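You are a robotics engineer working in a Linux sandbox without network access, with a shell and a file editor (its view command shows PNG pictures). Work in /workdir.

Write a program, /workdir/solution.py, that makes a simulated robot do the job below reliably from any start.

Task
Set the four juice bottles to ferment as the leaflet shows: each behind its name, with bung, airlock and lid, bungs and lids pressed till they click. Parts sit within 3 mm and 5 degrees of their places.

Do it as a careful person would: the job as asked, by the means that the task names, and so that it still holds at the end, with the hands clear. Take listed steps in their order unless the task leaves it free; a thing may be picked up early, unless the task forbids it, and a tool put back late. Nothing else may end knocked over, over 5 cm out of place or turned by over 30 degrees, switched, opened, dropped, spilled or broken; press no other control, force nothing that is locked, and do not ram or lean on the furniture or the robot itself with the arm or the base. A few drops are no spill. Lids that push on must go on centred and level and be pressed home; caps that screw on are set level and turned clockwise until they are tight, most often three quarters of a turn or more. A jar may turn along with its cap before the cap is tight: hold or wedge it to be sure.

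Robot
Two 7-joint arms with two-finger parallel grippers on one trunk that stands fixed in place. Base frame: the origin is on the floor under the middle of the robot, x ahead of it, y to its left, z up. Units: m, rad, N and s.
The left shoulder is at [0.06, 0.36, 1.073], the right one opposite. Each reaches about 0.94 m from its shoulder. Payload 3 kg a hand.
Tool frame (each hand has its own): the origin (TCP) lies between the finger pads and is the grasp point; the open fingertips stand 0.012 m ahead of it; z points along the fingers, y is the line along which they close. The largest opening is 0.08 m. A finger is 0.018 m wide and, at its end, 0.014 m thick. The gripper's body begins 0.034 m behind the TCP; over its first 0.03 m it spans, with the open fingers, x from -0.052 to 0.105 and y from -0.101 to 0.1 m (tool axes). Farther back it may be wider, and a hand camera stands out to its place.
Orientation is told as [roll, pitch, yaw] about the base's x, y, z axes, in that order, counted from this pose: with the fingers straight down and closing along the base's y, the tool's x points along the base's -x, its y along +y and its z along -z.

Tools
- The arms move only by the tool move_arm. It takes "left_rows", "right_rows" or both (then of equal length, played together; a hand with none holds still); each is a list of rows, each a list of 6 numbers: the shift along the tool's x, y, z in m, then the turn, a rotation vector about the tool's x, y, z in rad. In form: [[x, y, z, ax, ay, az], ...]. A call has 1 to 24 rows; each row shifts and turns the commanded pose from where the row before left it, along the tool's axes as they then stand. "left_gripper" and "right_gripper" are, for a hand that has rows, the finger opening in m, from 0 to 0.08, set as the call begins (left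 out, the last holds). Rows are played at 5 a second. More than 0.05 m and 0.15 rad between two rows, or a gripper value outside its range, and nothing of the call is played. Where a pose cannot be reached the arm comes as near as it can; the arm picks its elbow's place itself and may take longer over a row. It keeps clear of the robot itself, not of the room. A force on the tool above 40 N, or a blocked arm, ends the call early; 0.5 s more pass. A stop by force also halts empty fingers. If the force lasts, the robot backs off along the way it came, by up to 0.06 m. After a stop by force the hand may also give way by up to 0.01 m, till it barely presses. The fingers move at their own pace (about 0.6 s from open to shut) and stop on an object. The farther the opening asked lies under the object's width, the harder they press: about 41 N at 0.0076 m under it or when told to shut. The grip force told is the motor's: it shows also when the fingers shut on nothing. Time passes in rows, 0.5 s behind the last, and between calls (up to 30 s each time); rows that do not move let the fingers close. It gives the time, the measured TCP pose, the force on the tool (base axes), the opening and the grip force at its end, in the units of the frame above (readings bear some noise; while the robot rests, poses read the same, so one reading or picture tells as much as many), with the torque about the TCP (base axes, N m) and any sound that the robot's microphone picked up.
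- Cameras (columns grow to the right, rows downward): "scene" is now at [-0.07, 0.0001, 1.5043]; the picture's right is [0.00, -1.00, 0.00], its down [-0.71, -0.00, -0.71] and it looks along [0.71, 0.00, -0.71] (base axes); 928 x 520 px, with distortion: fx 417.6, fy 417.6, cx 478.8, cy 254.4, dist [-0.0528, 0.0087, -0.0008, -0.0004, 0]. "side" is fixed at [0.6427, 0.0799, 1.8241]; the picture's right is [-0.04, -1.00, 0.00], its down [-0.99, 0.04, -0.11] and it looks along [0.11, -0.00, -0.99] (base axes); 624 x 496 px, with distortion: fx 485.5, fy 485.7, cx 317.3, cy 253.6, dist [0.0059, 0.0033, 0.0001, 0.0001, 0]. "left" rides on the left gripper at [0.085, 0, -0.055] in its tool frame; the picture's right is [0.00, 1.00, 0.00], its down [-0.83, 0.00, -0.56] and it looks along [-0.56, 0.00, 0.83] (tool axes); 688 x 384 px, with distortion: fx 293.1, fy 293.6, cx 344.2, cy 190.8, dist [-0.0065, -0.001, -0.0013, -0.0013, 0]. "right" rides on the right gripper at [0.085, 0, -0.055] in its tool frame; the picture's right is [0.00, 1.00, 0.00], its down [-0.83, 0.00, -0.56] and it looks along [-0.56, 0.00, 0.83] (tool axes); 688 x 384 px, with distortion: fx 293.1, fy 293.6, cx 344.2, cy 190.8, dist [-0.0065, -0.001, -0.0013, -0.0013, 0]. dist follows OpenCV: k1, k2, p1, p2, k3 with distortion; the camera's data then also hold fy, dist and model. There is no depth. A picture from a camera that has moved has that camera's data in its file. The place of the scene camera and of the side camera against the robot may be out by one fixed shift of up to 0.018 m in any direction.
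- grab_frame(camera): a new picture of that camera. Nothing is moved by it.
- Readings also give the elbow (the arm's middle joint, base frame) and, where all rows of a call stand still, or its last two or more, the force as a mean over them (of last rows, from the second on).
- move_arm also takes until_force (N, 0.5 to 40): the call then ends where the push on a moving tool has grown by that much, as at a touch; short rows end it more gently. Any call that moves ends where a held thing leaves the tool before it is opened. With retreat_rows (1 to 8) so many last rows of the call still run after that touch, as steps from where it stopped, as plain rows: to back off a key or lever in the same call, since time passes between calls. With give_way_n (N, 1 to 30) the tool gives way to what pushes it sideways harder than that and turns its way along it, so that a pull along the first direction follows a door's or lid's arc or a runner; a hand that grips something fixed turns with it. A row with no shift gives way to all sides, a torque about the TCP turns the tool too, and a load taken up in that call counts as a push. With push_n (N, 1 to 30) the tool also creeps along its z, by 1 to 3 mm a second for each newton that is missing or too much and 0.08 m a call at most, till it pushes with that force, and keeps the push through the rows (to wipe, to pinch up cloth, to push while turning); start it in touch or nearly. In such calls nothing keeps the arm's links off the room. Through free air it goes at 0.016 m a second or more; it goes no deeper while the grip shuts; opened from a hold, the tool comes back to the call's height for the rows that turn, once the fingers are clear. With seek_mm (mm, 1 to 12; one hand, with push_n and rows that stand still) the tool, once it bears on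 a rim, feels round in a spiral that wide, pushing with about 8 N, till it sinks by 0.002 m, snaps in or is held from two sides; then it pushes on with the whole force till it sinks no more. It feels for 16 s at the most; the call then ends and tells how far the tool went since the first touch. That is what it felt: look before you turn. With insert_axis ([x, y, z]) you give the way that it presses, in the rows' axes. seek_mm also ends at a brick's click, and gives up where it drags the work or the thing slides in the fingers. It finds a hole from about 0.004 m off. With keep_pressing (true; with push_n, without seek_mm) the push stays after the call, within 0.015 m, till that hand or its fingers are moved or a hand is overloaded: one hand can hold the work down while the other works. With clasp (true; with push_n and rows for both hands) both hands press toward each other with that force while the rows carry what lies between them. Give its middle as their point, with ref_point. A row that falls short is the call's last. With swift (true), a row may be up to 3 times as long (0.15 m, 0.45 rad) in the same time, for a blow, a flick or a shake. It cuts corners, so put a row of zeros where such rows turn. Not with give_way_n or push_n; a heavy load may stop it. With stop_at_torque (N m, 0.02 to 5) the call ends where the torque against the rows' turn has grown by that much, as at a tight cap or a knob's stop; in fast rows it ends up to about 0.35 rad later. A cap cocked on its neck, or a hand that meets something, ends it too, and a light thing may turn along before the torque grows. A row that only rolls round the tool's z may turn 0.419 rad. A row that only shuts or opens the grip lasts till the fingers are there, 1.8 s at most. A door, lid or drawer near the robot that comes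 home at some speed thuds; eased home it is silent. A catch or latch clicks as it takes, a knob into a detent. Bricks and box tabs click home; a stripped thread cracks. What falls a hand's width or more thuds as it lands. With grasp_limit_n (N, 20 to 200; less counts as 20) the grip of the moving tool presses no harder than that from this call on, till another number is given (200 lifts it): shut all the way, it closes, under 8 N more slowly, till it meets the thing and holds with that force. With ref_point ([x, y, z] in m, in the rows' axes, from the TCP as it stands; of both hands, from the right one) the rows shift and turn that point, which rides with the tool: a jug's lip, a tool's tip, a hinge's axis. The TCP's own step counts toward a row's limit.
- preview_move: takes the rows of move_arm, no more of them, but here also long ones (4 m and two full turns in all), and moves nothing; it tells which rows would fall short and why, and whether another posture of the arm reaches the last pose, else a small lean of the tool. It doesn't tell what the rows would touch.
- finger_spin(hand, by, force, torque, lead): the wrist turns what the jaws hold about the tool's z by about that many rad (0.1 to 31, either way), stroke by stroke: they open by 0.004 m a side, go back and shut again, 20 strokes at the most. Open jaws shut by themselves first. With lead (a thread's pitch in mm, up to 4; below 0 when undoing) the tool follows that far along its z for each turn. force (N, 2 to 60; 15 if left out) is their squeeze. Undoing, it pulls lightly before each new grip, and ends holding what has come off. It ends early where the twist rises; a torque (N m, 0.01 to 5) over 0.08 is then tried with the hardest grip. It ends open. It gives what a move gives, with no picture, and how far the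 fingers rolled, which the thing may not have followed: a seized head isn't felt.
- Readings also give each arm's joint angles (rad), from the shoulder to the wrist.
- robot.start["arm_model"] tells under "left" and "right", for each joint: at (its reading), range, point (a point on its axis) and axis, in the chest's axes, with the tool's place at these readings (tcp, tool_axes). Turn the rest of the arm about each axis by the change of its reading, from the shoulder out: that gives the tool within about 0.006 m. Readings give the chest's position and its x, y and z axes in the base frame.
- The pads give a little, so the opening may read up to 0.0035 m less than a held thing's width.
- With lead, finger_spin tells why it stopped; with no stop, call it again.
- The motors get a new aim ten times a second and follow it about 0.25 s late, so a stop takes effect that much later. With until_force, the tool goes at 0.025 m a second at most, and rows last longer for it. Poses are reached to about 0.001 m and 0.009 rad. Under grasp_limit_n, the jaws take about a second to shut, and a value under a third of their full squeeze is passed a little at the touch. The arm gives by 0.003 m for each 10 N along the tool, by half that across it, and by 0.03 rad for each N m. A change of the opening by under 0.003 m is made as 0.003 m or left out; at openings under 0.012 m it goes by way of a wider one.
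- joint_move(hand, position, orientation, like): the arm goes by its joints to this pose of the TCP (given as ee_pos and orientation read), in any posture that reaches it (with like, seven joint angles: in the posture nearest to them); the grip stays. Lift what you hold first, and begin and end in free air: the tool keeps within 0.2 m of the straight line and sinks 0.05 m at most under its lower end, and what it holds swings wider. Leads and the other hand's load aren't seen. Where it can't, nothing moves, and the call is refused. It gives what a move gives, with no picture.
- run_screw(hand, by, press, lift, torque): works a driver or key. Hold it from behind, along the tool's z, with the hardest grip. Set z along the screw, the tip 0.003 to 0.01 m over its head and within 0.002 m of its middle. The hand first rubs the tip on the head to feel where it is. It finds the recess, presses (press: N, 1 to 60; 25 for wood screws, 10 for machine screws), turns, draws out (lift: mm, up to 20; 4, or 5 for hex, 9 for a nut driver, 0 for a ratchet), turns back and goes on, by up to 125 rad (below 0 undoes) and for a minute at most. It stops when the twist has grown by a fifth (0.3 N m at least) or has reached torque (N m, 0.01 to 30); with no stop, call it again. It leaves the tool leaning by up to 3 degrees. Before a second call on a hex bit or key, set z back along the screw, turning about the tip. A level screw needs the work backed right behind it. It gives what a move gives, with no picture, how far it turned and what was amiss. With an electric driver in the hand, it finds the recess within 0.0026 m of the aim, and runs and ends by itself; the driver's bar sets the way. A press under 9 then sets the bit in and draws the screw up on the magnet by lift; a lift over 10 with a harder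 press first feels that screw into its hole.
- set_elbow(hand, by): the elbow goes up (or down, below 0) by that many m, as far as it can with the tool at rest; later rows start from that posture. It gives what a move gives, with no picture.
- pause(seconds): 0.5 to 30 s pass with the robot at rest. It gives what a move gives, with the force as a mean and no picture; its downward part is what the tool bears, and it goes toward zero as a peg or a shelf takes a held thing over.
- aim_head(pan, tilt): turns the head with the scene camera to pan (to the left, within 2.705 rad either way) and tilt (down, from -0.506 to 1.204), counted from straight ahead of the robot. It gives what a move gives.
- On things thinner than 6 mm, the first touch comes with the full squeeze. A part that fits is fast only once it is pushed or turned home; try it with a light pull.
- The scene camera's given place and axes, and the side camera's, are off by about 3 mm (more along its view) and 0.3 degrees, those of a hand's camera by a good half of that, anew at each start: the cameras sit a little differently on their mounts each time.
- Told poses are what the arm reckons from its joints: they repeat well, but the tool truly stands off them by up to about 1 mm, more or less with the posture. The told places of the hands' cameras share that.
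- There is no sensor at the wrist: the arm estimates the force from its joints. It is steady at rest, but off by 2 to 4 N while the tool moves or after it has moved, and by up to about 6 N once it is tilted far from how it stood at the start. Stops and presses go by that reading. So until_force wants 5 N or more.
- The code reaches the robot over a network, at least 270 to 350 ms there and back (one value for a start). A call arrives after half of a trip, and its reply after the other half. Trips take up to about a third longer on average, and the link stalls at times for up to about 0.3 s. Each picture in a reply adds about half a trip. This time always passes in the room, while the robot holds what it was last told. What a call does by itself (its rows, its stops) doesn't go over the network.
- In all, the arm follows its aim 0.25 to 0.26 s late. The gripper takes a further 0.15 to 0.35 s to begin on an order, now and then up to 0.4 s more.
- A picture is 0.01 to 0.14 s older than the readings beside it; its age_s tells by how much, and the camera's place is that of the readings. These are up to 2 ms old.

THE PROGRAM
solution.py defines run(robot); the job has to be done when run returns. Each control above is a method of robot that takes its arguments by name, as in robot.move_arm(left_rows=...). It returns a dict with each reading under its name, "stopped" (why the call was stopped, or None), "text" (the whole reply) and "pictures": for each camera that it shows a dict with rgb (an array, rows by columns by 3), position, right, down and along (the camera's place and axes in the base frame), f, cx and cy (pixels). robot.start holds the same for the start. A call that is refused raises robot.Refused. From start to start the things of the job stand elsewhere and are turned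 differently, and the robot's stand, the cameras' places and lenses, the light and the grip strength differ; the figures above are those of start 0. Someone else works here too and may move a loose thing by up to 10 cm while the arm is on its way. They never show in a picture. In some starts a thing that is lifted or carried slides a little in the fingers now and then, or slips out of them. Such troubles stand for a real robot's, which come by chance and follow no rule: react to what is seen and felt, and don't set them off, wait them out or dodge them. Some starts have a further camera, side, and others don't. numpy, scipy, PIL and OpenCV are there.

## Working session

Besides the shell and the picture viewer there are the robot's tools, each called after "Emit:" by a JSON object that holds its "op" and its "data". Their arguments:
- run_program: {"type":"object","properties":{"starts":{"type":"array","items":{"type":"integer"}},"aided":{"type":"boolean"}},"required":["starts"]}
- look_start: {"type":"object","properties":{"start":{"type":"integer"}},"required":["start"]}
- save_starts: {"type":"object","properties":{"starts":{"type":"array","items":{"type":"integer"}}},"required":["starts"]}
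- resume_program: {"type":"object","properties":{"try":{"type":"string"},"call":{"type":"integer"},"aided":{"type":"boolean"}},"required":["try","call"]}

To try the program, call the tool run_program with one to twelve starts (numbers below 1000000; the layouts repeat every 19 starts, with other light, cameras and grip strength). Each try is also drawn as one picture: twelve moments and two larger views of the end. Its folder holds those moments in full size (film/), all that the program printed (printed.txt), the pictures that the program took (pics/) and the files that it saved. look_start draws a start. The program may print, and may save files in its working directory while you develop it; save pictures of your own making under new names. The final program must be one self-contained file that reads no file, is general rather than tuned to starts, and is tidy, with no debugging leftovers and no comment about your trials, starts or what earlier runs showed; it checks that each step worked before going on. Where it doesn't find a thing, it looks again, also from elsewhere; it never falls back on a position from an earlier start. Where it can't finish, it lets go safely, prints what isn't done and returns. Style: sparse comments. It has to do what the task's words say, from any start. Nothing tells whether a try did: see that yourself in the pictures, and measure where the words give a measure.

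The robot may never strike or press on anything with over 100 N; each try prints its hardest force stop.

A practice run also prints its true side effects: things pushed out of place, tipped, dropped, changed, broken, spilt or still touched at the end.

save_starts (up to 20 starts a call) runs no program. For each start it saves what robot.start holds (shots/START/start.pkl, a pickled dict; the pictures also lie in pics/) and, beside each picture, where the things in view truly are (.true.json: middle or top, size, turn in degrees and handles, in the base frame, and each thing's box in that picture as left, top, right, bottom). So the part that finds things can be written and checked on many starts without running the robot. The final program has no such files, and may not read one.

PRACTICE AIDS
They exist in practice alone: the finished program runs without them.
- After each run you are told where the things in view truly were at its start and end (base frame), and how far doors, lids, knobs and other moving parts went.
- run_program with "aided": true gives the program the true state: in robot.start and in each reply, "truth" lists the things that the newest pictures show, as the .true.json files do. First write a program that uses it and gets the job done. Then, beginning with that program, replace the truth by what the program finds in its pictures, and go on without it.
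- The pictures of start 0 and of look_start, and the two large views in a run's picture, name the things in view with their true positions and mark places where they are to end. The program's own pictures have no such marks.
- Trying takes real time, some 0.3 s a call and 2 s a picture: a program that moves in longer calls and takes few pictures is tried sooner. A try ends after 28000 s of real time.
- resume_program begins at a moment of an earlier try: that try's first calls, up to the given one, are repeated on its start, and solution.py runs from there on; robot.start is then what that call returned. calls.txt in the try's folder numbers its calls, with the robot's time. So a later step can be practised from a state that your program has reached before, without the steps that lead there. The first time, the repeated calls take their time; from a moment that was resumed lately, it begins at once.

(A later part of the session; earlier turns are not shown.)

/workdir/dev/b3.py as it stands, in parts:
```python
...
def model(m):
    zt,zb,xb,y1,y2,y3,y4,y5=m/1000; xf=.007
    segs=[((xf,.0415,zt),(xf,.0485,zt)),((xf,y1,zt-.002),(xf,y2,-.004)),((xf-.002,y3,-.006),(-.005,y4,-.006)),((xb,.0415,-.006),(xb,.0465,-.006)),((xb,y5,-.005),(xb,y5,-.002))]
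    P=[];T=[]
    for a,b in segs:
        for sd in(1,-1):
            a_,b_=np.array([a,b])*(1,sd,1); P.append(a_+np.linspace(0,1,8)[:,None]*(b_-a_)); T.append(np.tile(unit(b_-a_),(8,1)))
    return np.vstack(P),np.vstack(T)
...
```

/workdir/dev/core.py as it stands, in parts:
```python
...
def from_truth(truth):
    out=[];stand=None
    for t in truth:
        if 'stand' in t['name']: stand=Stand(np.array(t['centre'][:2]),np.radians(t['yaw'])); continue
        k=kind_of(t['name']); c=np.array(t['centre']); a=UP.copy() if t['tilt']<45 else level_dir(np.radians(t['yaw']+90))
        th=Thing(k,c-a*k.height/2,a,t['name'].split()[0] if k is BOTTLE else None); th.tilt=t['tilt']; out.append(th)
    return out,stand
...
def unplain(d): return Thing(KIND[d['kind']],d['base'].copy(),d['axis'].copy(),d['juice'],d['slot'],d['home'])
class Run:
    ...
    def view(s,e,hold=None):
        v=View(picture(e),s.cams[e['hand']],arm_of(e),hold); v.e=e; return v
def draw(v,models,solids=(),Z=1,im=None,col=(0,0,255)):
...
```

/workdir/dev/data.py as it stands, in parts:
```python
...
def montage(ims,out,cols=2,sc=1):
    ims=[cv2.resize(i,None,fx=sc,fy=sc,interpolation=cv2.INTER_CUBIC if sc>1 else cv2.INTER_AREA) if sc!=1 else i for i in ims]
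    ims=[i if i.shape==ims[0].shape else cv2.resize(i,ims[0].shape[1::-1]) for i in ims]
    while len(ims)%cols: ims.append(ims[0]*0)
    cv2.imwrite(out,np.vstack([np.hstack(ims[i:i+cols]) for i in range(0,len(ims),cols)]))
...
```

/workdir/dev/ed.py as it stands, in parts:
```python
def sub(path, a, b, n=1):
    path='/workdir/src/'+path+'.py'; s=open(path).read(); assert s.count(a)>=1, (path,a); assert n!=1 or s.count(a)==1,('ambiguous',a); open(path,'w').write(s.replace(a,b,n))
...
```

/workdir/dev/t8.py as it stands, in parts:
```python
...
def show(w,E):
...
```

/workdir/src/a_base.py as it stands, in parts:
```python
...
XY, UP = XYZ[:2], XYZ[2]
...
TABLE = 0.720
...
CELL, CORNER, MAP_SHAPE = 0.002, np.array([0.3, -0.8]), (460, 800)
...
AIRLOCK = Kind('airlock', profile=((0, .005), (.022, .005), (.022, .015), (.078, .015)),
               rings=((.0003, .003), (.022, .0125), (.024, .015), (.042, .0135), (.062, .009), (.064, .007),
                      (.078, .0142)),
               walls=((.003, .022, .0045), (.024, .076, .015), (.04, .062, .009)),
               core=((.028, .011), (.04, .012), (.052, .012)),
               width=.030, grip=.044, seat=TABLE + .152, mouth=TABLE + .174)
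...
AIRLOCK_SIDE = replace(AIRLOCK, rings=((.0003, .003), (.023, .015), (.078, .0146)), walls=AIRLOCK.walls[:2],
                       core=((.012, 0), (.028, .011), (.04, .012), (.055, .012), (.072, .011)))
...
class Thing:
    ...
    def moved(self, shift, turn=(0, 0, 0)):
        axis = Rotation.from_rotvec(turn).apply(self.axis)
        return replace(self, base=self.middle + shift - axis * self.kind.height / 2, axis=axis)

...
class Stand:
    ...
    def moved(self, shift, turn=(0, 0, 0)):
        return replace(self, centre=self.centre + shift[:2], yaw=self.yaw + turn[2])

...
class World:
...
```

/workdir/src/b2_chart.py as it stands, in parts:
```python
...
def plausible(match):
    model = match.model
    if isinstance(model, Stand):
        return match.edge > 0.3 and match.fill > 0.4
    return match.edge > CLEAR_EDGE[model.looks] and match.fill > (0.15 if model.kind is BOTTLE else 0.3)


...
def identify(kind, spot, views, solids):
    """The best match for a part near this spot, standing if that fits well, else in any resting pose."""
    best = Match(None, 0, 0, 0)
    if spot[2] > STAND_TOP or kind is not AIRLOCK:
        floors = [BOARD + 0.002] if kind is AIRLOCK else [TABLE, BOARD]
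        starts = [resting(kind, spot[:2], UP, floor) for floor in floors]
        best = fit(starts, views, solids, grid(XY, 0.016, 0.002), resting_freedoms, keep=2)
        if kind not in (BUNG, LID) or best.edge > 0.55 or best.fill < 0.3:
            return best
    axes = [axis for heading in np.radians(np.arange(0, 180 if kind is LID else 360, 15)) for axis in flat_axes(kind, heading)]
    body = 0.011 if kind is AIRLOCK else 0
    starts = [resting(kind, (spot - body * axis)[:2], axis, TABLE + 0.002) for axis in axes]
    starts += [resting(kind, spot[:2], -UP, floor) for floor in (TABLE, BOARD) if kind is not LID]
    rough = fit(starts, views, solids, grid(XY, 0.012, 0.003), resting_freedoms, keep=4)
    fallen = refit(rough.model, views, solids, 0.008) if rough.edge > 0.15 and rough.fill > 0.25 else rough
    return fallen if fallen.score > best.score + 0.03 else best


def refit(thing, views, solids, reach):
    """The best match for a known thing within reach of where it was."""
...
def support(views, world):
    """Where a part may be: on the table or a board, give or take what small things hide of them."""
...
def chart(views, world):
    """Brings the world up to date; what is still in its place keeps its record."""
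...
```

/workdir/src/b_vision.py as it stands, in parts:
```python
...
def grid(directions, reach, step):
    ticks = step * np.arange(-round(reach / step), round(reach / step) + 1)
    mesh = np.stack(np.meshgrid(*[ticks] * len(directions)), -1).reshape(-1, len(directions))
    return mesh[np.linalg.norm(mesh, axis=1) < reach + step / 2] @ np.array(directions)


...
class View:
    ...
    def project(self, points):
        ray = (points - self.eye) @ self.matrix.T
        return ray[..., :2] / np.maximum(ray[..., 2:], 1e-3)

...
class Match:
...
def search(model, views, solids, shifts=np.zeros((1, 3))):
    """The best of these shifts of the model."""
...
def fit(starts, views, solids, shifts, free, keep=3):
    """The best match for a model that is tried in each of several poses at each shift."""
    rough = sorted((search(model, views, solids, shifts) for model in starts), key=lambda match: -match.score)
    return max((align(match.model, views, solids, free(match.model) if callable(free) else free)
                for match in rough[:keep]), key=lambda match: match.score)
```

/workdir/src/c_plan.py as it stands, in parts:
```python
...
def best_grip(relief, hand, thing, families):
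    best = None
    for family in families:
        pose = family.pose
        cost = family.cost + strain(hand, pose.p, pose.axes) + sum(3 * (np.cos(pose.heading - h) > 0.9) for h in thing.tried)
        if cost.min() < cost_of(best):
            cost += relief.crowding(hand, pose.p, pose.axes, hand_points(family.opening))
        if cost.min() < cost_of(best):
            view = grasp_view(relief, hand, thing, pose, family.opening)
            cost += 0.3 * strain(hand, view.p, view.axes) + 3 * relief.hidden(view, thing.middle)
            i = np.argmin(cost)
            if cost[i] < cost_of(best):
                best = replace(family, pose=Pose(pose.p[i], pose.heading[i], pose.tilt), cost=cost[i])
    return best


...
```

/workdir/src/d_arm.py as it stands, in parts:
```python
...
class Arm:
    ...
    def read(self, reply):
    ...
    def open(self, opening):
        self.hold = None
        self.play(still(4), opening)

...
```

```bash
cd /workdir; cat dev/t9.py dev/core.py dev/ed.py; cat src/z_log.py; ls runs | tail -30
```

```text
exec(open('/workdir/dev/t8.py').read().split("ims=[]")[0])
for run in sys.argv[1:]:
    run,_,lim=run.partition(':'); r=Run(run); idx=[i for i,e in enumerate(r.G) if e.get('charts')]
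    sets=[]; cur=[]
    for e in r.G:
        if e['tag']=='look_from': cur.append(e)
        else: cur=[]
        if e.get('charts') and len(cur)>=6: sets.append(cur[-6:] if len(cur)<16 else cur[-16:-10])
    seen=set()
    for E in sets:
        if E[0]['n'] in seen or (lim and not any(a<=E[0]['n']<=b for a,b in [map(int,x.split('-')) for x in lim.split(',')])): continue
        seen.add(E[0]['n']); V=[r.view(e) for e in E]; w=World(); t0=time.time(); chart(V,w); print(run,E[0]['n'],'t %.1f'%(time.time()-t0)); show(w,E)
import sys,time; sys.path.insert(0,'/workdir/dev')
for f_ in ('a_base','b_vision','b2_chart','c_plan'): exec(compile(open(f'/workdir/src/{f_}.py').read(),f_,'exec'))
from data import load,picture,montage,lab
import json,glob,pickle,types
np.set_printoptions(precision=2,suppress=True,linewidth=220)
RUNS=['008_start13','009_start31','009_start45','009_start57','009_start87']
def kind_of(n): return BOTTLE if 'bottle' in n else LID if 'lid' in n else BUNG if 'bung' in n else AIRLOCK
KIND={k.name:k for k in LEVELS+(SOCKET,)}
def from_truth(truth):
    out=[];stand=None
    for t in truth:
        if 'stand' in t['name']: stand=Stand(np.array(t['centre'][:2]),np.radians(t['yaw'])); continue
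        k=kind_of(t['name']); c=np.array(t['centre']); a=UP.copy() if t['tilt']<45 else level_dir(np.radians(t['yaw']+90))
        th=Thing(k,c-a*k.height/2,a,t['name'].split()[0] if k is BOTTLE else None); th.tilt=t['tilt']; out.append(th)
    return out,stand
def arm_of(e): return types.SimpleNamespace(p=e['p'],axes=e['axes'],width=e['width'],hand=e['hand'])
def unplain(d): return Thing(KIND[d['kind']],d['base'].copy(),d['axis'].copy(),d['juice'],d['slot'],d['home'])
class Run:
    def __init__(s,run):
        s.name=run; s.L,G=load(run); s.G=[e for e in G if e.get('hand')]; s.cams={}
        for e in s.G:
            if e['hand'] not in s.cams:
                c=s.cams[e['hand']]=Camera(picture(e),arm_of(e)); c.calibrate(s.view(e)); assert c.calibrated
    def view(s,e,hold=None):
        v=View(picture(e),s.cams[e['hand']],arm_of(e),hold); v.e=e; return v
def draw(v,models,solids=(),Z=1,im=None,col=(0,0,255)):
    if im is None:
        p=picture(v.e); K=np.array([[p['f'],0,p['cx']-.5],[0,p['fy'],p['cy']-.5],[0,0,1]])
        im=cv2.resize(cv2.undistort(p['rgb'][...,::-1].copy(),K,np.array(p['dist'],float)),None,fx=Z,fy=Z,interpolation=cv2.INTER_CUBIC)
    for m in models:
        for _,P,n,l,_ in sightings(m,[v],[s for s in solids if s is not m]):
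            for q in (v.project(P)+.5)*Z-.5: cv2.circle(im,(int(round(q[0])),int(round(q[1]))),1 if Z>1.2 else 0,col,-1)
    return im
def sub(path, a, b, n=1):
    path='/workdir/src/'+path+'.py'; s=open(path).read(); assert s.count(a)>=1, (path,a); assert n!=1 or s.count(a)==1,('ambiguous',a); open(path,'w').write(s.replace(a,b,n))
def fn(path, start, end, new):
    path='/workdir/src/'+path+'.py'; s=open(path).read(); i=s.index(start); j=s.index(end,i+1); open(path,'w').write(s[:i]+new+s[j:])


import pickle, time, traceback, sys
np.set_printoptions(precision=1, suppress=True, linewidth=200)
LOG, NOTES, STATE = [], [], {'n': 0, 'clock': 0, 'truth': None, 'worker': None}


def note(*a):
    NOTES.append(' '.join(['[%d %.0fs]' % (STATE['n'], STATE['clock'])] + [str(x) for x in a]))


class Spy:
    def __init__(s, robot):
        s._r = robot; s.start = robot.start; s.Refused = robot.Refused

    def __getattr__(s, name):
        f = getattr(s._r, name)

        def call(**k):
            STATE['n'] += 1
            r = f(**k)
            STATE['clock'] = r.get('clock', STATE['clock'])
            if name == 'grab_frame':
                STATE['truth'] = r.get('truth')
            if r.get('stopped') and 'as much as' not in r['stopped'] or 'out of reach' in r['text']:
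                note('!!', name, r['stopped'], 'short' * ('out of reach' in r['text']), [(r[h + '_ee_pos'], r[h + '_joint angles']) for h in SIDES if h + '_rows' in k])
            if r.get('heard'):
                note('heard', r['heard'])
            LOG.append(dict(n=STATE['n'], call=name, args={a: (len(b) if 'rows' in a else b) for a, b in k.items()},
                            reply={a: b for a, b in r.items() if a not in ('pictures', 'text')}))
            return r
        return call


def plain(t):
    return dict(kind=t.kind.name, base=t.base.copy(), axis=t.axis.copy(), juice=t.juice, slot=t.slot, home=t.home)


def off_truth(t):
    if not STATE['truth']:
        return ''
    name = 'stand' if isinstance(t, Stand) else t.kind.name
    c = [u for u in STATE['truth'] if u['name'].endswith(name)]
    u = min(c, key=lambda u: np.linalg.norm(u['centre'] - t.middle), default=None)
    if u is None or np.linalg.norm(u['centre'] - t.middle) > .03:
        return 'err ?'
    return 'err %s tilt %s' % (1000 * (t.middle - u['centre']), u.get('tilt'))


def wrap(owner, name):
    def deco(new):
        old = owner[name] if isinstance(owner, dict) else getattr(owner, name)
        f = lambda *a, **k: new(old, *a, **k)
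        owner.__setitem__(name, f) if isinstance(owner, dict) else setattr(owner, name, f)
    return deco


@wrap(Arm, 'look')
def _(old, arm):
    view = old(arm)
    w, h = STATE['worker'].world, arm.hold
    LOG[-1].update(tag=sys._getframe(2).f_code.co_name, hand=arm.hand, p=arm.p, axes=arm.axes, width=arm.width, cal=arm.camera.calibrated,
                   things=[plain(t) for t in w.things], stand=w.stand and (w.stand.centre.copy(), w.stand.yaw, w.stand.names),
                   hold=h and (plain(h.thing), h.base.copy(), h.axis.copy(), h.squash))
    return view


@wrap(globals(), 'refit')
def _(old, *a):
    STATE['match'] = old(*a)
    return STATE['match']


@wrap(globals(), 'confirm')
def _(old, thing, views, world, reach):
    before = thing.middle
    ok = old(thing, views, world, reach)
    m = STATE['match']
    if len(views) < 3 or not ok:
        note('  see' if ok else '  GONE', thing.kind.name, thing.slot, len(views), 'e%.2f f%.2f s%.1f' % (m.edge, m.fill, m.shown), 'moved', 1000 * (thing.middle - before),
             'dz %.1f' % (1000 * (m.model.middle - thing.middle)[2]), 'tilt %.0f' % np.degrees(np.arccos(min(1, thing.axis[2]))), off_truth(thing))
    return ok


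@wrap(globals(), 'inspect')
def _(old, view, hold, first):
    base, tilt = hold.base, hold.tilt
    old(view, hold, first)
    m = search(view.load[0], [copy(view).put(view.p, view.axes, None)], [])
    d = 1000 * (hold.base - base)
    note('  SLID' if np.linalg.norm(d) > 2.5 else '  hold', hold.thing.kind.name, 'e%.2f' % m.edge, d, 'pitch %.1f' % np.degrees(hold.tilt - tilt), 'w', view.width, off_truth(view.load[0]))


@wrap(globals(), 'chart')
def _(old, views, world):
    t0 = time.time()
    old(views, world)
    note('CHART', len(views), '%.0fs' % (time.time() - t0), 'stand', world.stand and (1000 * world.stand.centre, round(np.degrees(world.stand.yaw), 1)), 'missing', [world.missing(k) for k in LEVELS],
         'stacked', sum(t.slot is not None for t in world.things), [(t.kind.name, 1000 * t.middle, 10 * t.axis) for t in world.things if not t.upright])
    LOG[-1].setdefault('charts', []).append(dict(things=[plain(t) for t in world.things], clutter=np.uint8(np.clip((world.clutter - TABLE) * 500, 0, 255))[::2, ::2], bare=np.uint8(world.bare)[::2, ::2]))


@wrap(Worker, 'sight_stand')
def _(old, s, views):
    st = s.world.stand
    c = st.centre
    m = search(st, views, s.world.things)
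    try:
        old(s, views)
    finally:
        note('  stand e%.2f s%.2f' % (m.edge, m.shown), 1000 * (st.centre - c), off_truth(st))


@wrap(Worker, 'read_names')
def _(old, s):
    old(s)
    note('NAMES', s.world.stand.names, [(t.juice, 1000 * t.base[:2]) for t in s.world.things if t.kind is BOTTLE])


@wrap(Worker, 'carry')
def _(old, s, j):
    note('JOB', j.thing.kind.name, j.hand, j.slot, j.final, 'cost %.1f' % j.cost, 1000 * j.grip.pose.p, 'tilt %.0f %.0f' % (np.degrees(j.grip.pose.tilt), np.degrees(j.goal.tilt)),
         'head %.0f %.0f' % (np.degrees(j.grip.pose.heading), np.degrees(j.goal.heading)), 'open', j.grip.opening)
    try:
        old(s, j)
    except Trouble as t:
        note('TROUBLE', t)
        raise
    if j.slot is not None and j.final and not j.thing.home:
        note('NOT HOME', 1000 * (j.thing.base - s.world.seat(j.slot, j.thing.kind)))


@wrap(Worker, 'lower')
def _(old, s, arm, goal, *a):
    n = STATE['n']
    ok = old(s, arm, goal, *a)
    note('  lower' if ok and STATE['n'] - n < 4 else '  BLOCKED', ok, STATE['n'] - n, 'left %.1f' % (1000 * (arm.p[2] - goal.p[2])), 'F', arm.force)
    return ok


@wrap(Worker, 'press')
def _(old, s, arm):
    n = len(LOG)
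    old(s, arm)
    note('  press' if arm.clicked else '  SILENT', [round((e['reply'].get(arm.hand + '_mean force') or e['reply'][arm.hand + '_ft_force'])[2]) for e in LOG[n:]])


def run(robot):
    t0 = time.time()
    try:
        worker = STATE['worker'] = Worker(Spy(robot))
        try:
            worker.work()
        finally:
            worker.stop()
    except Exception:
        print(traceback.format_exc())
    note('end, real %.0f s' % (time.time() - t0))
    pickle.dump(LOG, open('log.pkl', 'wb'))
    open('notes.txt', 'w').write('\n'.join(NOTES) + '\n')
    print(NOTES[-1])
002_start0
003_start0
004_start0
005_start0
006_start9
007_start7
008_start13
009_start31
009_start45
009_start57
009_start87
010_start100
010_start103
010_start114
010_start115
011_start116
011_start117
011_start120
011_start123
011_start128
011_start130
011_start131
011_start132
```

```bash
cd /workdir; cat dev/t8.py | head -40; cat > /tmp/p1.py <<'E'
exec(open('/workdir/dev/ed.py').read())
sub('b2_chart',"    return fallen if fallen.score > best.score + 0.03 else best\n","    return best if best and fallen.score <= best.score + 0.03 else fallen\n")
sub('b2_chart',"    best = Match(None, 0, 0, 0)\n    if spot[2]","    best = None\n    if spot[2]")
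E
python3 /tmp/p1.py; cat > dev/t10.py <<'E'
exec(open('/workdir/dev/t8.py').read().split("ims=[]")[0])
old_id=identify
def identify(kind,spot,views,solids):
    m=old_id(kind,spot,views,solids)
    if kind is AIRLOCK: print('  ',spot*1000,'->',m.model.middle*1000,m.model.axis,'e%.2f f%.2f s%.1f'%(m.edge,m.fill,m.shown),plausible(m))
    return m
r=Run(sys.argv[1]); E=[e for e in r.G if e['tag']=='look_from'][:6]
V=[r.view(e) for e in E]; w=World(); chart(V,w); show(w,E)
E
python3 dev/t10.py 011_start132
```

```text
exec(open('/workdir/dev/core.py').read())
def show(w,E):
    T=[];st=None
    for e in E:
        a,b=from_truth(e['reply']['truth']); T+=a; st=st or b
    print('   stand',w.stand and (1000*(w.stand.centre-st.centre),round((np.degrees(w.stand.yaw-st.yaw)+90)%180-90,2)))
    for k in LEVELS+(SOCKET,):
        o=[]
        for t in w.things:
            if t.kind is k:
                tr=min([x for x in T if x.kind is k],key=lambda x:np.linalg.norm(x.middle-t.middle),default=t); d=1000*(t.middle-tr.middle)
                o.append(('' if t.slot is None else 's%d'%t.slot)+(str(d.round(1)) if np.linalg.norm(d)<20 and tr is not t else 'at'+str((1000*t.base).round()))+('' if t.upright else ' axis'+str(t.axis))+(' WRONG' if t.juice!=tr.juice else ''))
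        print('  ',k.name,*o)
ims=[]
for run in RUNS:
    r=Run(run); S=[e for e in r.G if e['tag']=='survey']
    for i in range(0,min(len(S),18 if '31' in run else 12),6):
        E=S[i:i+6]; V=[r.view(e) for e in E]; w=World(); t0=time.time(); chart(V,w); print(run,E[0]['n'],'t %.1f'%(time.time()-t0)); show(w,E)
        t0=time.time(); n=len(w.things); old=set(w.things); chart(V,w); print('   again: t %.1f'%(time.time()-t0),n,len(w.things),[t.kind.name for t in old-set(w.things) if t.kind is not SOCKET])
        pickle.dump(w,open(f'/workdir/dev/w_{run}_{i}.pkl','wb'))
        top=Relief(w).top; im=cv2.applyColorMap((np.clip((top-TABLE)/.28,0,1)**.4*255).astype('u1'),cv2.COLORMAP_INFERNO); im[(w.bare>0)&(top<=np.float32(TABLE))]=(60,120,60); ims.append(lab(im,run))
montage(ims,'/workdir/dev/a.png',3,.7)
   [ 616. -300.  770.] -> [ 617.88 -297.71  767.96] [0. 0. 1.] e0.43 f0.83 s3.9 True
   [ 804. -296.  770.] -> [ 808.06 -298.69  766.58] [0. 0. 1.] e0.39 f0.93 s3.0 True
   [ 704. -368.  739.] -> [ 716.39 -340.72  734.98] [-0.51 -0.86  0.  ] e0.27 f0.98 s4.0 True
   [ 700. -348.  770.] -> [ 701.24 -339.19  768.95] [0. 0. 1.] e0.09 f0.77 s3.6 False
   [1020. -220.  739.] -> [1024.34 -190.61  734.99] [ 0.32 -0.95  0.  ] e0.28 f0.99 s3.8 True
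   [ 620. -308.  739.] -> [ 618.06 -299.81  765.81] [ 0.  0. -1.] e0.14 f0.78 s3.9 False
   [ 680. -300.  770.] -> [ 680.93 -298.    767.57] [0. 0. 1.] e0.39 f0.83 s4.0 True
   [ 988. -208.  770.] -> [ 992.87 -195.22  768.76] [0. 0. 1.] e0.00 f0.75 s1.4 False
   [ 720. -336.  739.] -> [ 716.38 -340.74  734.98] [-0.51 -0.86  0.  ] e0.27 f0.98 s4.0 True
   [836. 456. 739.] -> [839.93 447.33 735.  ] [ 0.29 -0.96  0.  ] e0.22 f0.52 s3.3 False
   [ 816. -304.  739.] -> [ 809.13 -300.12  766.87] [ 0.  0. -1.] e0.14 f0.92 s3.1 False
   [ 688. -308.  739.] -> [ 681.91 -301.9   765.26] [ 0.  0. -1.] e0.14 f0.85 s4.0 False
   [916. 152. 739.] -> [930.33 136.74 735.01] [-0.25  0.97  0.  ] e0.29 f0.95 s4.2 True
   [976. -64. 739.] -> [991.33 -75.76 735.  ] [ 0.29 -0.96  0.  ] e0.19 f0.99 s3.8 False
   [924. 116. 739.] -> [932.38 129.2  734.99] [-0.25  0.97  0.  ] e0.29 f0.92 s4.2 True
   [900. 120. 770.] -> [908.21 131.55 766.87] [0. 0. 1.] e0.03 f0.78 s4.0 False
   [944. -56. 770.] -> [950.07 -69.86 767.8 ] [0. 0. 1.] e0.04 f0.75 s3.8 False
   [992. 184. 770.] -> [1000.22  173.34  769.13] [0. 0. 1.] e0.11 f0.90 s1.2 False
   [936.  68. 739.] -> [955.98  48.62 735.  ] [-0.26  0.96  0.  ] e0.19 f0.83 s3.0 False
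   [984. -72. 770.] -> [980.04 -81.69 769.55] [0. 0. 1.] e0.04 f1.00 s1.7 False
   [1024.  200.  739.] -> [1032.78  194.61  736.99] [-0.86 -0.51  0.  ] e0.13 f0.82 s3.3 False
   [ 632. -352.  739.] -> [ 624.32 -329.18  737.01] [ 0.23 -0.97  0.  ] e0.08 f0.58 s3.9 False
   [940. 172. 770.] -> [955.3  166.79 769.09] [0. 0. 1.] e0.11 f0.78 s4.2 False
   [820. 440. 770.] -> [829.88 431.37 768.37] [0. 0. 1.] e0.04 f0.74 s2.7 False
   [884. 404. 770.] -> [869.39 400.06 769.56] [0. 0. 1.] e0.03 f0.59 s2.6 False
   [960. 400. 770.] -> [955.19 404.75 768.54] [0. 0. 1.] e0.04 f0.49 s2.5 False
   [824. 408. 770.] -> [828.46 418.82 769.37] [0. 0. 1.] e0.06 f0.54 s2.5 False
   [852. 396. 739.] -> [866.01 411.39 737.  ] [-0.94 -0.34  0.  ] e0.11 f0.48 s3.4 False
   [956. 392. 739.] -> [974.82 406.02 742.99] [-1.   -0.02  0.  ] e0.17 f0.66 s2.5 False
   [948.  68. 770.] -> [961.48  73.31 770.48] [0. 0. 1.] e0.04 f0.96 s3.0 False
   stand (array([-0.55, -0.04]), np.float64(0.14))
   bottle [-0.8 -0.  -0. ] [-0.2 -0.8 -0. ] [-0.4  0.2 -0. ] [-0.1 -0.2 -0. ]
   bung [ 0.4 -0.7  0. ] [-0.3 -0.7  0. ] [-0.4 -0.7  0. ] [-0.2 -0.7  0. ]
   airlock [ 1.1 -1.7  0. ] [-0.1 -0.7  0. ] [-0.1 -1.   0. ] at[940.  99. 735.] axis[-0.25  0.97  0.  ]
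   lid [ 0.1 -0.8 -0.5] [-0.3 -0.9 -0.5] [-0.4 -0.6 -0.5] at[ 807. -236.  728.]
   socket at[ 808. -299.  728.] at[ 618. -298.  728.] at[ 681. -298.  728.]
```

```bash
cd /workdir; cat > dev/t11.py <<'E'
exec(open('/workdir/dev/t8.py').read().split("ims=[]")[0])
r=Run(sys.argv[1]); E=[e for e in r.G if e['tag']=='look_from'][:6]
V=[r.view(e) for e in E]; w=World(); chart(V,w)
for e in E:
    for t in e['reply']['truth']:
        if 'airlock' in t['name'] and t['tilt']>10: print(t)
sup=support(V,w)
top=w.clutter
im=cv2.applyColorMap((np.clip((top-TABLE)/.28,0,1)**.4*255).astype('u1'),cv2.COLORMAP_INFERNO); im[(w.bare>0)&(top<=np.float32(TABLE))]=(60,120,60)
s=cv2.resize(np.uint8(sup),MAP_SHAPE[::-1],interpolation=cv2.INTER_NEAREST); im[cv2.morphologyEx(s,cv2.MORPH_GRADIENT,np.ones((3,3)))>0]=(255,255,255)
ims=[cv2.resize(im[::-1,::-1],(688,384))]+[draw(v,[t for t in w.things if t.kind is AIRLOCK]) for v in V[:5]]
montage(ims,'/workdir/dev/a.png',2,1)
E
python3 dev/t11.py 011_start132
```

```text
{'name': 'clear airlock', 'centre': [0.718, -0.341, 0.735], 'size': [0.03, 0.029, 0.078], 'yaw': 153.0, 'tilt': 90, 'foot_top_z': [0.717, 0.753]}
{'name': 'clear airlock', 'centre': [0.718, -0.341, 0.735], 'size': [0.03, 0.029, 0.078], 'yaw': 153.0, 'tilt': 90, 'foot_top_z': [0.717, 0.753]}
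{'name': 'clear airlock', 'centre': [0.718, -0.341, 0.735], 'size': [0.03, 0.029, 0.078], 'yaw': 153.0, 'tilt': 90, 'foot_top_z': [0.717, 0.753]}
{'name': 'clear airlock', 'centre': [0.718, -0.341, 0.735], 'size': [0.03, 0.029, 0.078], 'yaw': 153.0, 'tilt': 90, 'foot_top_z': [0.717, 0.753]}
{'name': 'clear airlock', 'centre': [0.718, -0.341, 0.735], 'size': [0.03, 0.029, 0.078], 'yaw': 153.0, 'tilt': 90, 'foot_top_z': [0.717, 0.753]}
{'name': 'clear airlock', 'centre': [0.718, -0.341, 0.735], 'size': [0.03, 0.029, 0.078], 'yaw': 153.0, 'tilt': 90, 'foot_top_z': [0.717, 0.753]}
```

View /workdir/dev/a.png

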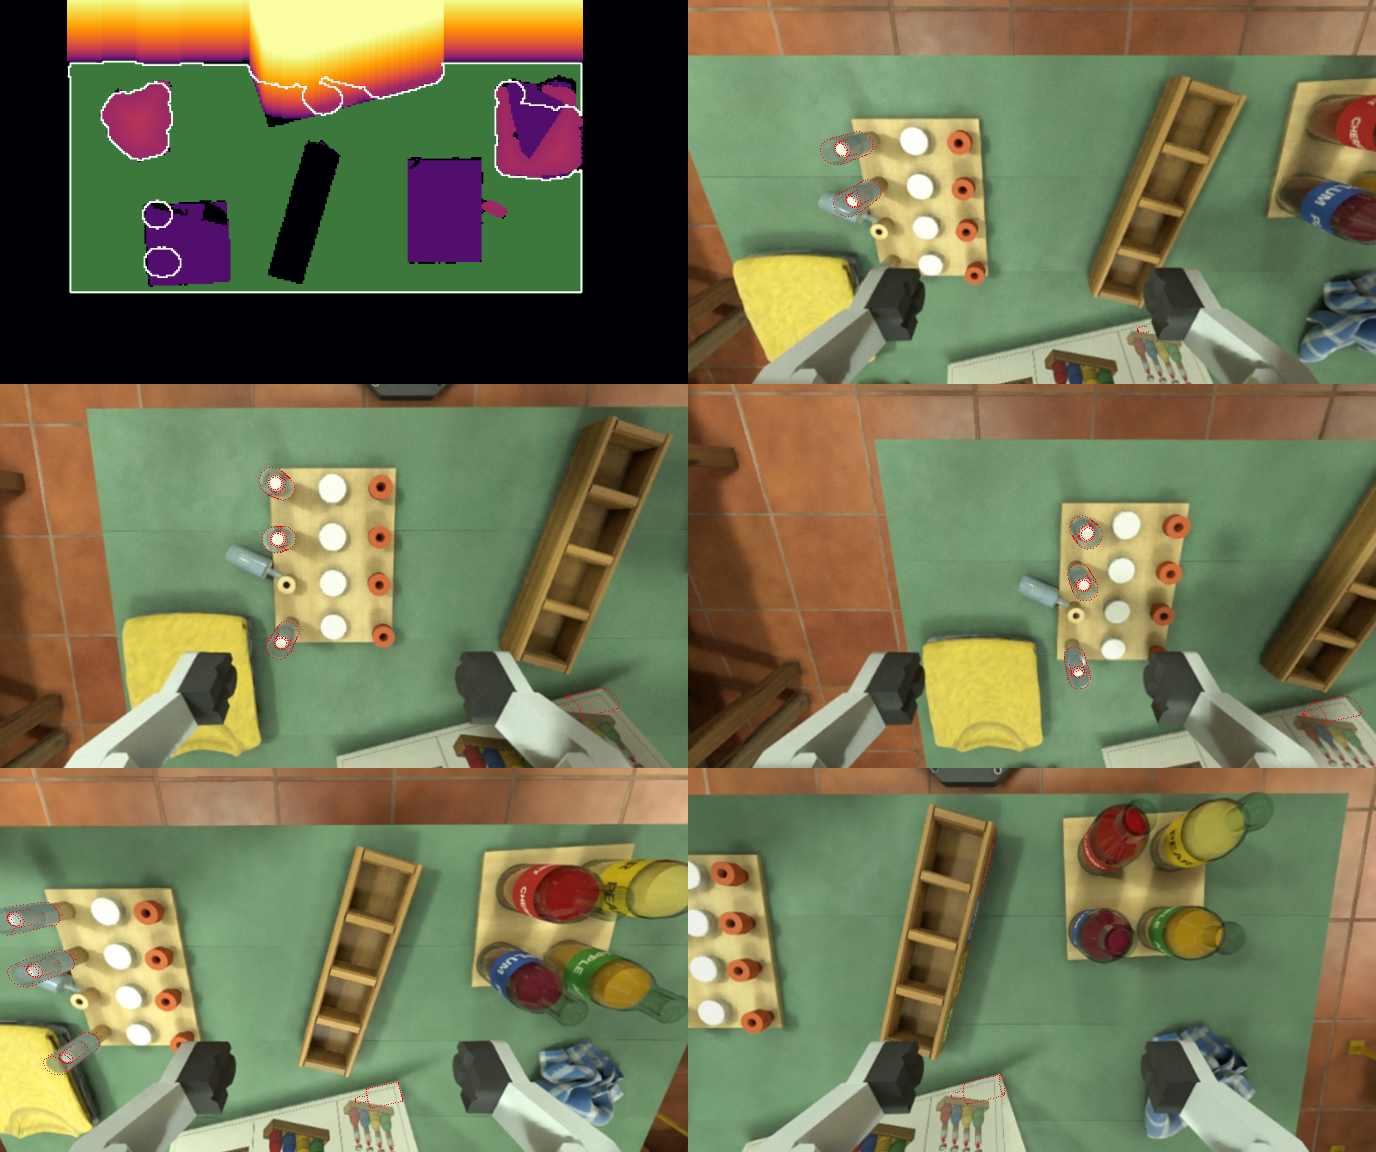

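```bash
cd /workdir; cat > dev/t12.py <<'E'
exec(open('/workdir/dev/t8.py').read().split("ims=[]")[0])
ims=[]
for run in sys.argv[1:]:
    r=Run(run); E=[e for e in r.G if e['tag']=='look_from'][:6]
    V=[r.view(e) for e in E]
    T=[]
    for e in E: T+=from_truth(e['reply']['truth'])[0]
    L=[t for t in T if t.kind is AIRLOCK and t.lying]
    if not L: continue
    m=refit(L[0],V,[],0.008); print(run,L[0].axis,m.model.axis,1000*(m.model.middle-L[0].middle),m.edge,m.fill)
    k=0
    for v in V:
        s=search(m.model,[v],[])
        if s.shown>0.5 and k<3:
            k+=1; Z=5; c=((v.project(m.model.middle)+.5)*Z).astype(int)
            for im in (draw(v,[],Z=Z),draw(v,[m.model],Z=Z)):
                im=cv2.copyMakeBorder(im,200,200,200,200,cv2.BORDER_CONSTANT)[c[1]+20:c[1]+380,c[0]+20:c[0]+380]
                ims.append(lab(im.copy(),'%s e%.2f'%(run[9:],s.edge)))
montage(ims,'/workdir/dev/a.png',6,.7)
E
python3 dev/t12.py 011_start132 011_start130 010_start114 010_start115 010_start103 008_start13
```

```text
011_start132 [-0.45 -0.89  0.  ] [-0.5  -0.86  0.  ] [-1.59  0.26 -0.02] 0.27133624963330544 0.9792898493021076
011_start130 [-0.39 -0.92  0.  ] [-0.44 -0.9   0.  ] [-2.78 -0.49  0.  ] 0.2737239340504022 0.988804678753529
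010_start114 [-0.12  0.99  0.  ] [-0.26  0.97  0.  ] [-1.2  -2.48  7.99] 0.18308163295035607 0.8770627838800257
010_start115 [-0.63  0.78  0.  ] [ 0.66 -0.76  0.  ] [-4.3  10.22  8.01] 0.2669212665573907 0.9655298072171499
010_start103 [ 0.37 -0.93  0.  ] [ 0.41 -0.91  0.  ] [ 0.02  0.25 -0.01] 0.3201094062560177 0.9694715324115427
```

View /workdir/dev/a.png

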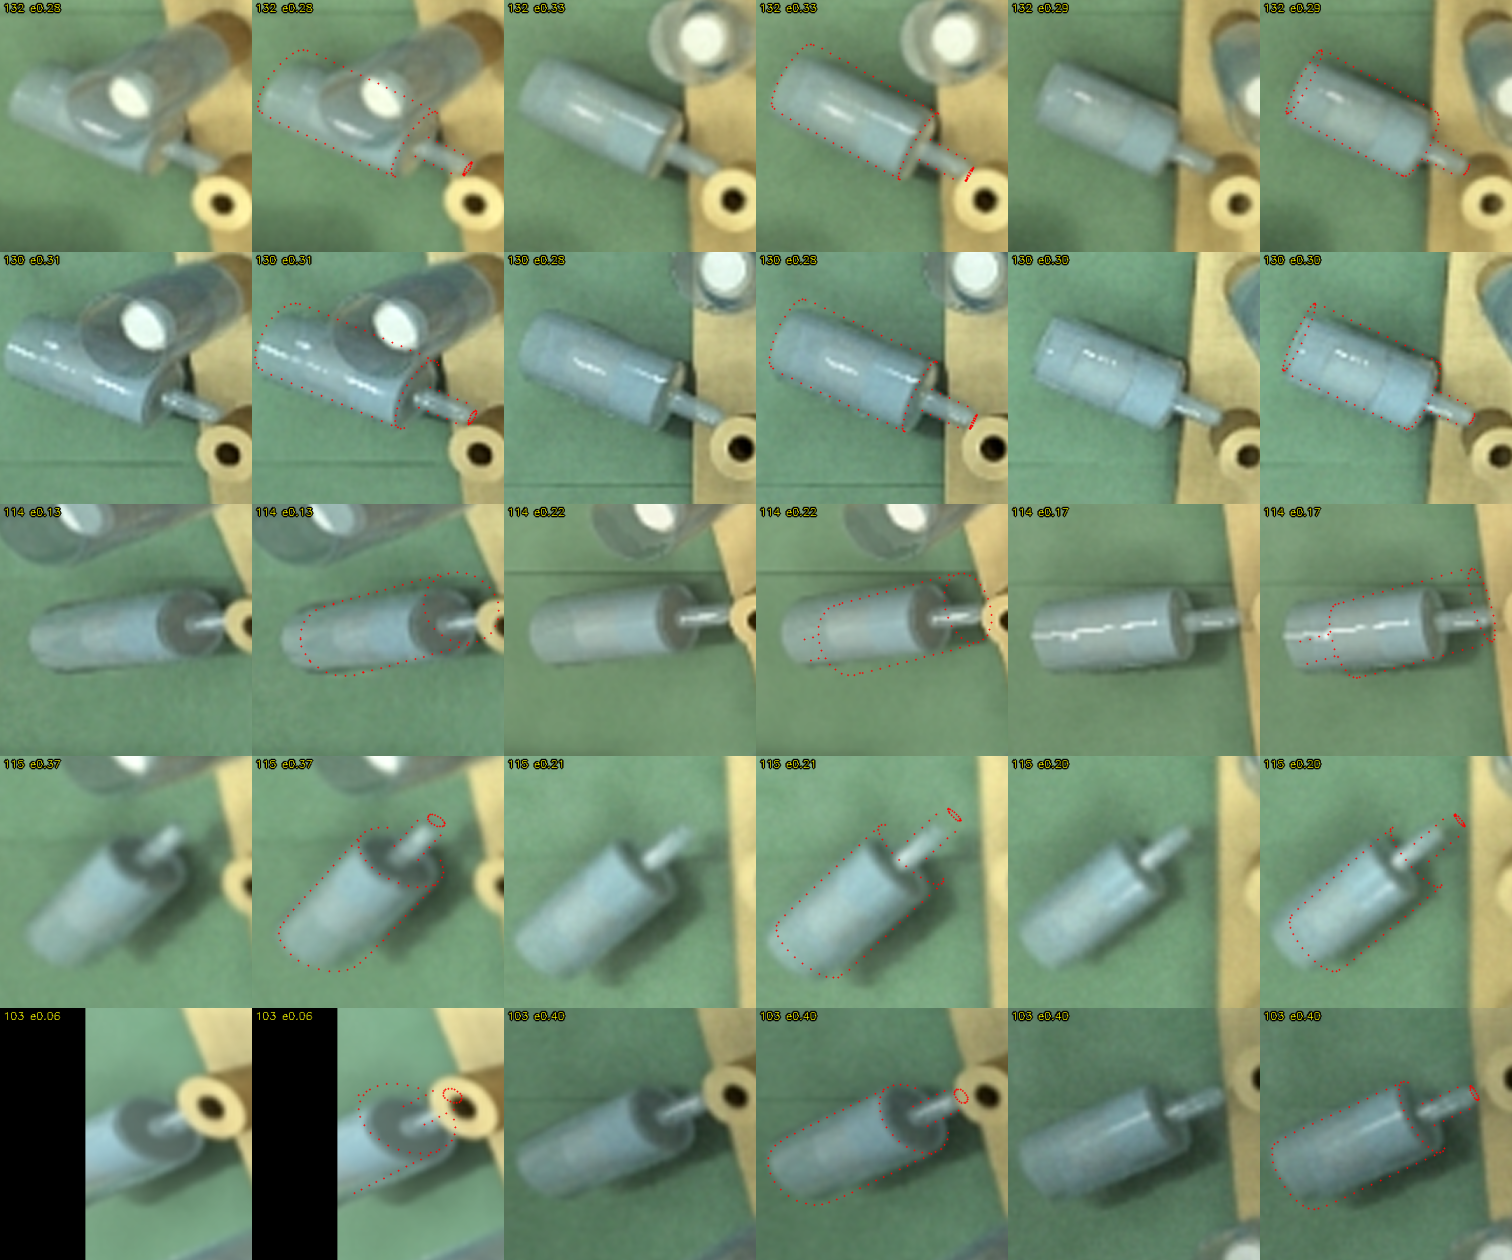

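```bash
cd /workdir; grep -h "see airlock None.*tilt [89][0-9] " runs/011_*/notes.txt runs/010_*/notes.txt | cut -c1-150 | head -20; cat > dev/t13.py <<'E'
exec(open('/workdir/dev/t8.py').read().split("ims=[]")[0])
cases=[]
for run in '011_start132 011_start130 010_start114 010_start115 010_start103'.split():
    r=Run(run); E=[e for e in r.G if e['tag']=='look_from'][:6]
    V=[r.view(e) for e in E]
    T=[]
    for e in E: T+=from_truth(e['reply']['truth'])[0]
    L=[t for t in T if t.kind is AIRLOCK and t.lying][0]
    O=[t for t in T if t.kind is AIRLOCK and not t.lying]
    m=identify(AIRLOCK,L.middle,V,O).model
    m=m.moved(L.middle-m.middle)
    cases.append((run,m,V,O))
    for e in r.G:
        if e['tag']=='grasp':
            l=[t for t in from_truth(e['reply']['truth'])[0] if t.kind is AIRLOCK and t.lying]
            k=[unplain(t) for t in e['things'] if t['kind']=='airlock' and abs(t['axis'][2])<.5]
            if l and k and np.linalg.norm(l[0].middle-e['p'])<.12:
                cases.append((run+':%d'%e['n'],k[0].moved(l[0].middle-k[0].middle),[r.view(e)],O))
print([c[0][9:] for c in cases])
def trial(name,**k):
    looks=replace(AIRLOCK_SIDE,**k); out=[];err=[]
    for run,m,V,O in cases:
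        t=replace(m,seen_as=looks); f=fit([t.moved(0,a*UP) for a in (-.05,0,.05)],V,O,grid(XY,.003,.001),resting_freedoms); out.append(f.edge); err.append(1000*np.linalg.norm((f.model.middle-m.middle)))
    print(name,np.array(out),'%.3f'%np.mean(out),'err %.1f %.1f'%(np.mean(err),np.max(err)))
trial('now')
for rt in (.0146,.0138,.013):
  for ht in (.078,.0765):
    for rw in (.015,.0142,.0134):
        trial(str((rt,ht,rw)),rings=((.0003,.003),(.023,.015),(ht,rt)),walls=((.003,.022,.0045),(.024,.044,.015),(.044,ht-.002,rw)))
E
python3 dev/t13.py
```

```text
[184 370s]   see airlock None 1 e0.69 f0.99 s1.0 moved [ 2.7 -0.2 -0. ] dz 0.0 tilt 90 err [-0.2 -0.7 -0. ] tilt 90
[186 373s]   see airlock None 1 e0.72 f0.99 s1.0 moved [-0.1  0.3 -0. ] dz 0.0 tilt 90 err [-0.3 -0.4 -0. ] tilt 90
[186 373s]   see airlock None 2 e0.69 f1.00 s2.0 moved [ 0.  -0.1 -0. ] dz 0.0 tilt 90 err [-0.2 -0.5 -0. ] tilt 90
[234 477s]   see airlock None 1 e0.64 f1.00 s1.0 moved [ 0.5  0.7 -3.4] dz 0.0 tilt 90 err [ 0.9  0.1 -6.1] tilt 90
[236 480s]   see airlock None 1 e0.56 f0.82 s1.0 moved [ 0.8 -1.6 -0. ] dz 0.0 tilt 90 err [ 1.6 -1.5 -6.1] tilt 90
[236 480s]   see airlock None 2 e0.49 f0.94 s2.0 moved [-0.2 -0.8  6.4] dz -0.1 tilt 90 err [ 1.4 -2.3  0.3] tilt 90
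[190 390s]   see airlock None 1 e0.71 f1.00 s1.0 moved [-2.   1.3 -0.5] dz -1.2 tilt 90 err [-1.   0.1  0.3] tilt 90
[192 393s]   see airlock None 1 e0.68 f1.00 s1.0 moved [0.1 0.1 0.3] dz -2.1 tilt 88 err [-0.9  0.2  0.6] tilt 90
[192 393s]   see airlock None 2 e0.71 f1.00 s2.0 moved [-0.  -0.2 -0.2] dz -2.0 tilt 89 err [-0.9 -0.   0.4] tilt 90
[805 1514s]   see airlock None 1 e0.63 f1.00 s1.0 moved [ 1.8 -0.7 -2.7] dz 0.0 tilt 91 err [ 2.4 -0.5 -6.1] tilt 90
[807 1516s]   see airlock None 1 e0.62 f1.00 s1.0 moved [-2.3  1.4  6.3] dz 1.6 tilt 90 err [0.1 1.  0.1] tilt 90
[807 1516s]   see airlock None 2 e0.58 f1.00 s2.0 moved [ 0.7 -0.6  0.5] dz -0.7 tilt 88 err [0.8 0.3 0.7] tilt 90
[829 1570s]   see airlock None 1 e0.60 f1.00 s1.0 moved [ 1.6 -1.3 -3. ] dz 0.0 tilt 93 err [ 1.9 -0.9 -2.1] tilt 90
[831 1573s]   see airlock None 1 e0.61 f1.00 s1.0 moved [-0.2 -0.1  5.2] dz -2.9 tilt 95 err [ 1.7 -1.   3.1] tilt 90
[831 1573s]   see airlock None 2 e0.61 f1.00 s2.0 moved [-0.2  0.2  0.3] dz -2.7 tilt 95 err [ 1.5 -0.8  3.4] tilt 90
[904 1728s]   see airlock None 1 e0.59 f1.00 s1.0 moved [ 1.3 -2.5 -5.9] dz 0.0 tilt 95 err [ 1.5  0.4 -3.1] tilt 90
[906 1730s]   see airlock None 1 e0.58 f1.00 s1.0 moved [-0.6 -0.4  6.6] dz -2.0 tilt 95 err [0.8 0.1 3.5] tilt 90
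[906 1730s]   see airlock None 2 e0.53 f1.00 s2.0 moved [ 0.3  0.  -0.5] dz -2.5 tilt 95 err [1.1 0.1 3.1] tilt 90
[938 1802s]   see airlock None 1 e0.59 f1.00 s1.0 moved [ 2.  -0.5 -3.1] dz 0.0 tilt 91 err [ 1.4 -0.7 -6.3] tilt 90
[940 1804s]   see airlock None 1 e0.54 f1.00 s1.0 moved [ 1.6 -0.8  0.4] dz 0.0 tilt 89 err [ 2.9 -1.5 -5.9] tilt 90
['132', '132:221', '130', '130:184', '130:186', '114', '114:190', '114:192', '115', '115:805', '115:807', '115:829', '115:831', '115:904', '115:906', '115:938', '115:940', '103', '103:234', '103:236']
now [0.3  0.08 0.3  0.69 0.72 0.32 0.71 0.64 0.36 0.5  0.64 0.59 0.59 0.53 0.57 0.47 0.59 0.32 0.6  0.7 ] 0.511 err 1.2 4.9
(0.0146, 0.078, 0.015) [0.29 0.11 0.3  0.7  0.72 0.32 0.71 0.63 0.36 0.5  0.64 0.59 0.58 0.53 0.57 0.47 0.58 0.32 0.61 0.7 ] 0.511 err 1.1 2.8
(0.0146, 0.078, 0.0142) [0.3  0.03 0.3  0.6  0.64 0.33 0.57 0.55 0.4  0.51 0.5  0.57 0.51 0.55 0.47 0.51 0.49 0.35 0.55 0.58] 0.467 err 1.1 2.0
(0.0146, 0.078, 0.0134) [0.25 0.07 0.27 0.65 0.67 0.29 0.66 0.64 0.35 0.45 0.55 0.55 0.53 0.47 0.51 0.4  0.5  0.29 0.58 0.63] 0.465 err 1.1 2.6
(0.0146, 0.0765, 0.015) [0.3  0.08 0.3  0.66 0.7  0.32 0.65 0.61 0.37 0.56 0.64 0.61 0.6  0.56 0.46 0.53 0.57 0.33 0.59 0.65] 0.504 err 2.0 3.2
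(0.0146, 0.0765, 0.0142) [0.31 0.06 0.31 0.54 0.6  0.33 0.52 0.54 0.4  0.57 0.52 0.59 0.51 0.58 0.39 0.55 0.49 0.35 0.55 0.54] 0.463 err 2.0 3.3
(0.0146, 0.0765, 0.0134) [0.26 0.07 0.27 0.59 0.64 0.29 0.57 0.6  0.35 0.54 0.58 0.59 0.55 0.53 0.35 0.49 0.48 0.3  0.54 0.56] 0.458 err 1.9 3.0
(0.0138, 0.078, 0.015) [0.31 0.11 0.3  0.71 0.72 0.33 0.7  0.66 0.37 0.51 0.63 0.61 0.61 0.55 0.51 0.47 0.59 0.32 0.63 0.69] 0.515 err 1.3 2.9
(0.0138, 0.078, 0.0142) [0.31 0.03 0.3  0.61 0.63 0.34 0.57 0.57 0.41 0.51 0.5  0.58 0.54 0.57 0.45 0.5  0.51 0.36 0.57 0.58] 0.473 err 1.3 2.4
(0.0138, 0.078, 0.0134) [0.26 0.07 0.28 0.66 0.67 0.3  0.65 0.65 0.36 0.46 0.53 0.57 0.57 0.49 0.43 0.42 0.5  0.3  0.6  0.61] 0.470 err 1.3 2.7
(0.0138, 0.0765, 0.015) [0.31 0.08 0.31 0.67 0.72 0.33 0.65 0.62 0.37 0.58 0.63 0.61 0.52 0.54 0.46 0.53 0.57 0.33 0.6  0.66] 0.504 err 2.1 3.3
(0.0138, 0.0765, 0.0142) [0.32 0.06 0.31 0.55 0.62 0.34 0.52 0.53 0.41 0.58 0.51 0.59 0.47 0.57 0.42 0.56 0.51 0.36 0.56 0.55] 0.466 err 2.1 3.3
(0.0138, 0.0765, 0.0134) [0.27 0.07 0.27 0.6  0.66 0.3  0.58 0.6  0.35 0.55 0.52 0.57 0.44 0.5  0.37 0.5  0.48 0.3  0.56 0.57] 0.453 err 2.1 3.3
(0.013, 0.078, 0.015) [0.31 0.11 0.31 0.72 0.69 0.34 0.7  0.66 0.38 0.51 0.64 0.62 0.61 0.56 0.5  0.49 0.58 0.32 0.63 0.66] 0.516 err 1.4 3.0
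(0.013, 0.078, 0.0142) [0.32 0.03 0.31 0.62 0.61 0.35 0.56 0.57 0.41 0.52 0.54 0.59 0.54 0.58 0.43 0.51 0.54 0.36 0.58 0.56] 0.477 err 1.4 2.6
(0.013, 0.078, 0.0134) [0.27 0.07 0.28 0.67 0.63 0.31 0.64 0.66 0.36 0.46 0.56 0.58 0.56 0.51 0.39 0.43 0.49 0.29 0.6  0.56] 0.467 err 1.5 3.1
(0.013, 0.0765, 0.015) [0.32 0.08 0.32 0.7  0.72 0.33 0.69 0.62 0.37 0.54 0.61 0.59 0.58 0.53 0.53 0.5  0.53 0.31 0.59 0.68] 0.507 err 1.9 3.1
(0.013, 0.0765, 0.0142) [0.32 0.06 0.32 0.58 0.61 0.34 0.53 0.54 0.4  0.55 0.51 0.56 0.52 0.56 0.49 0.53 0.53 0.35 0.54 0.55] 0.471 err 1.9 3.3
(0.013, 0.0765, 0.0134) [0.28 0.07 0.28 0.64 0.68 0.29 0.63 0.62 0.34 0.49 0.49 0.53 0.52 0.47 0.45 0.45 0.46 0.28 0.54 0.56] 0.455 err 1.9 3.1
```

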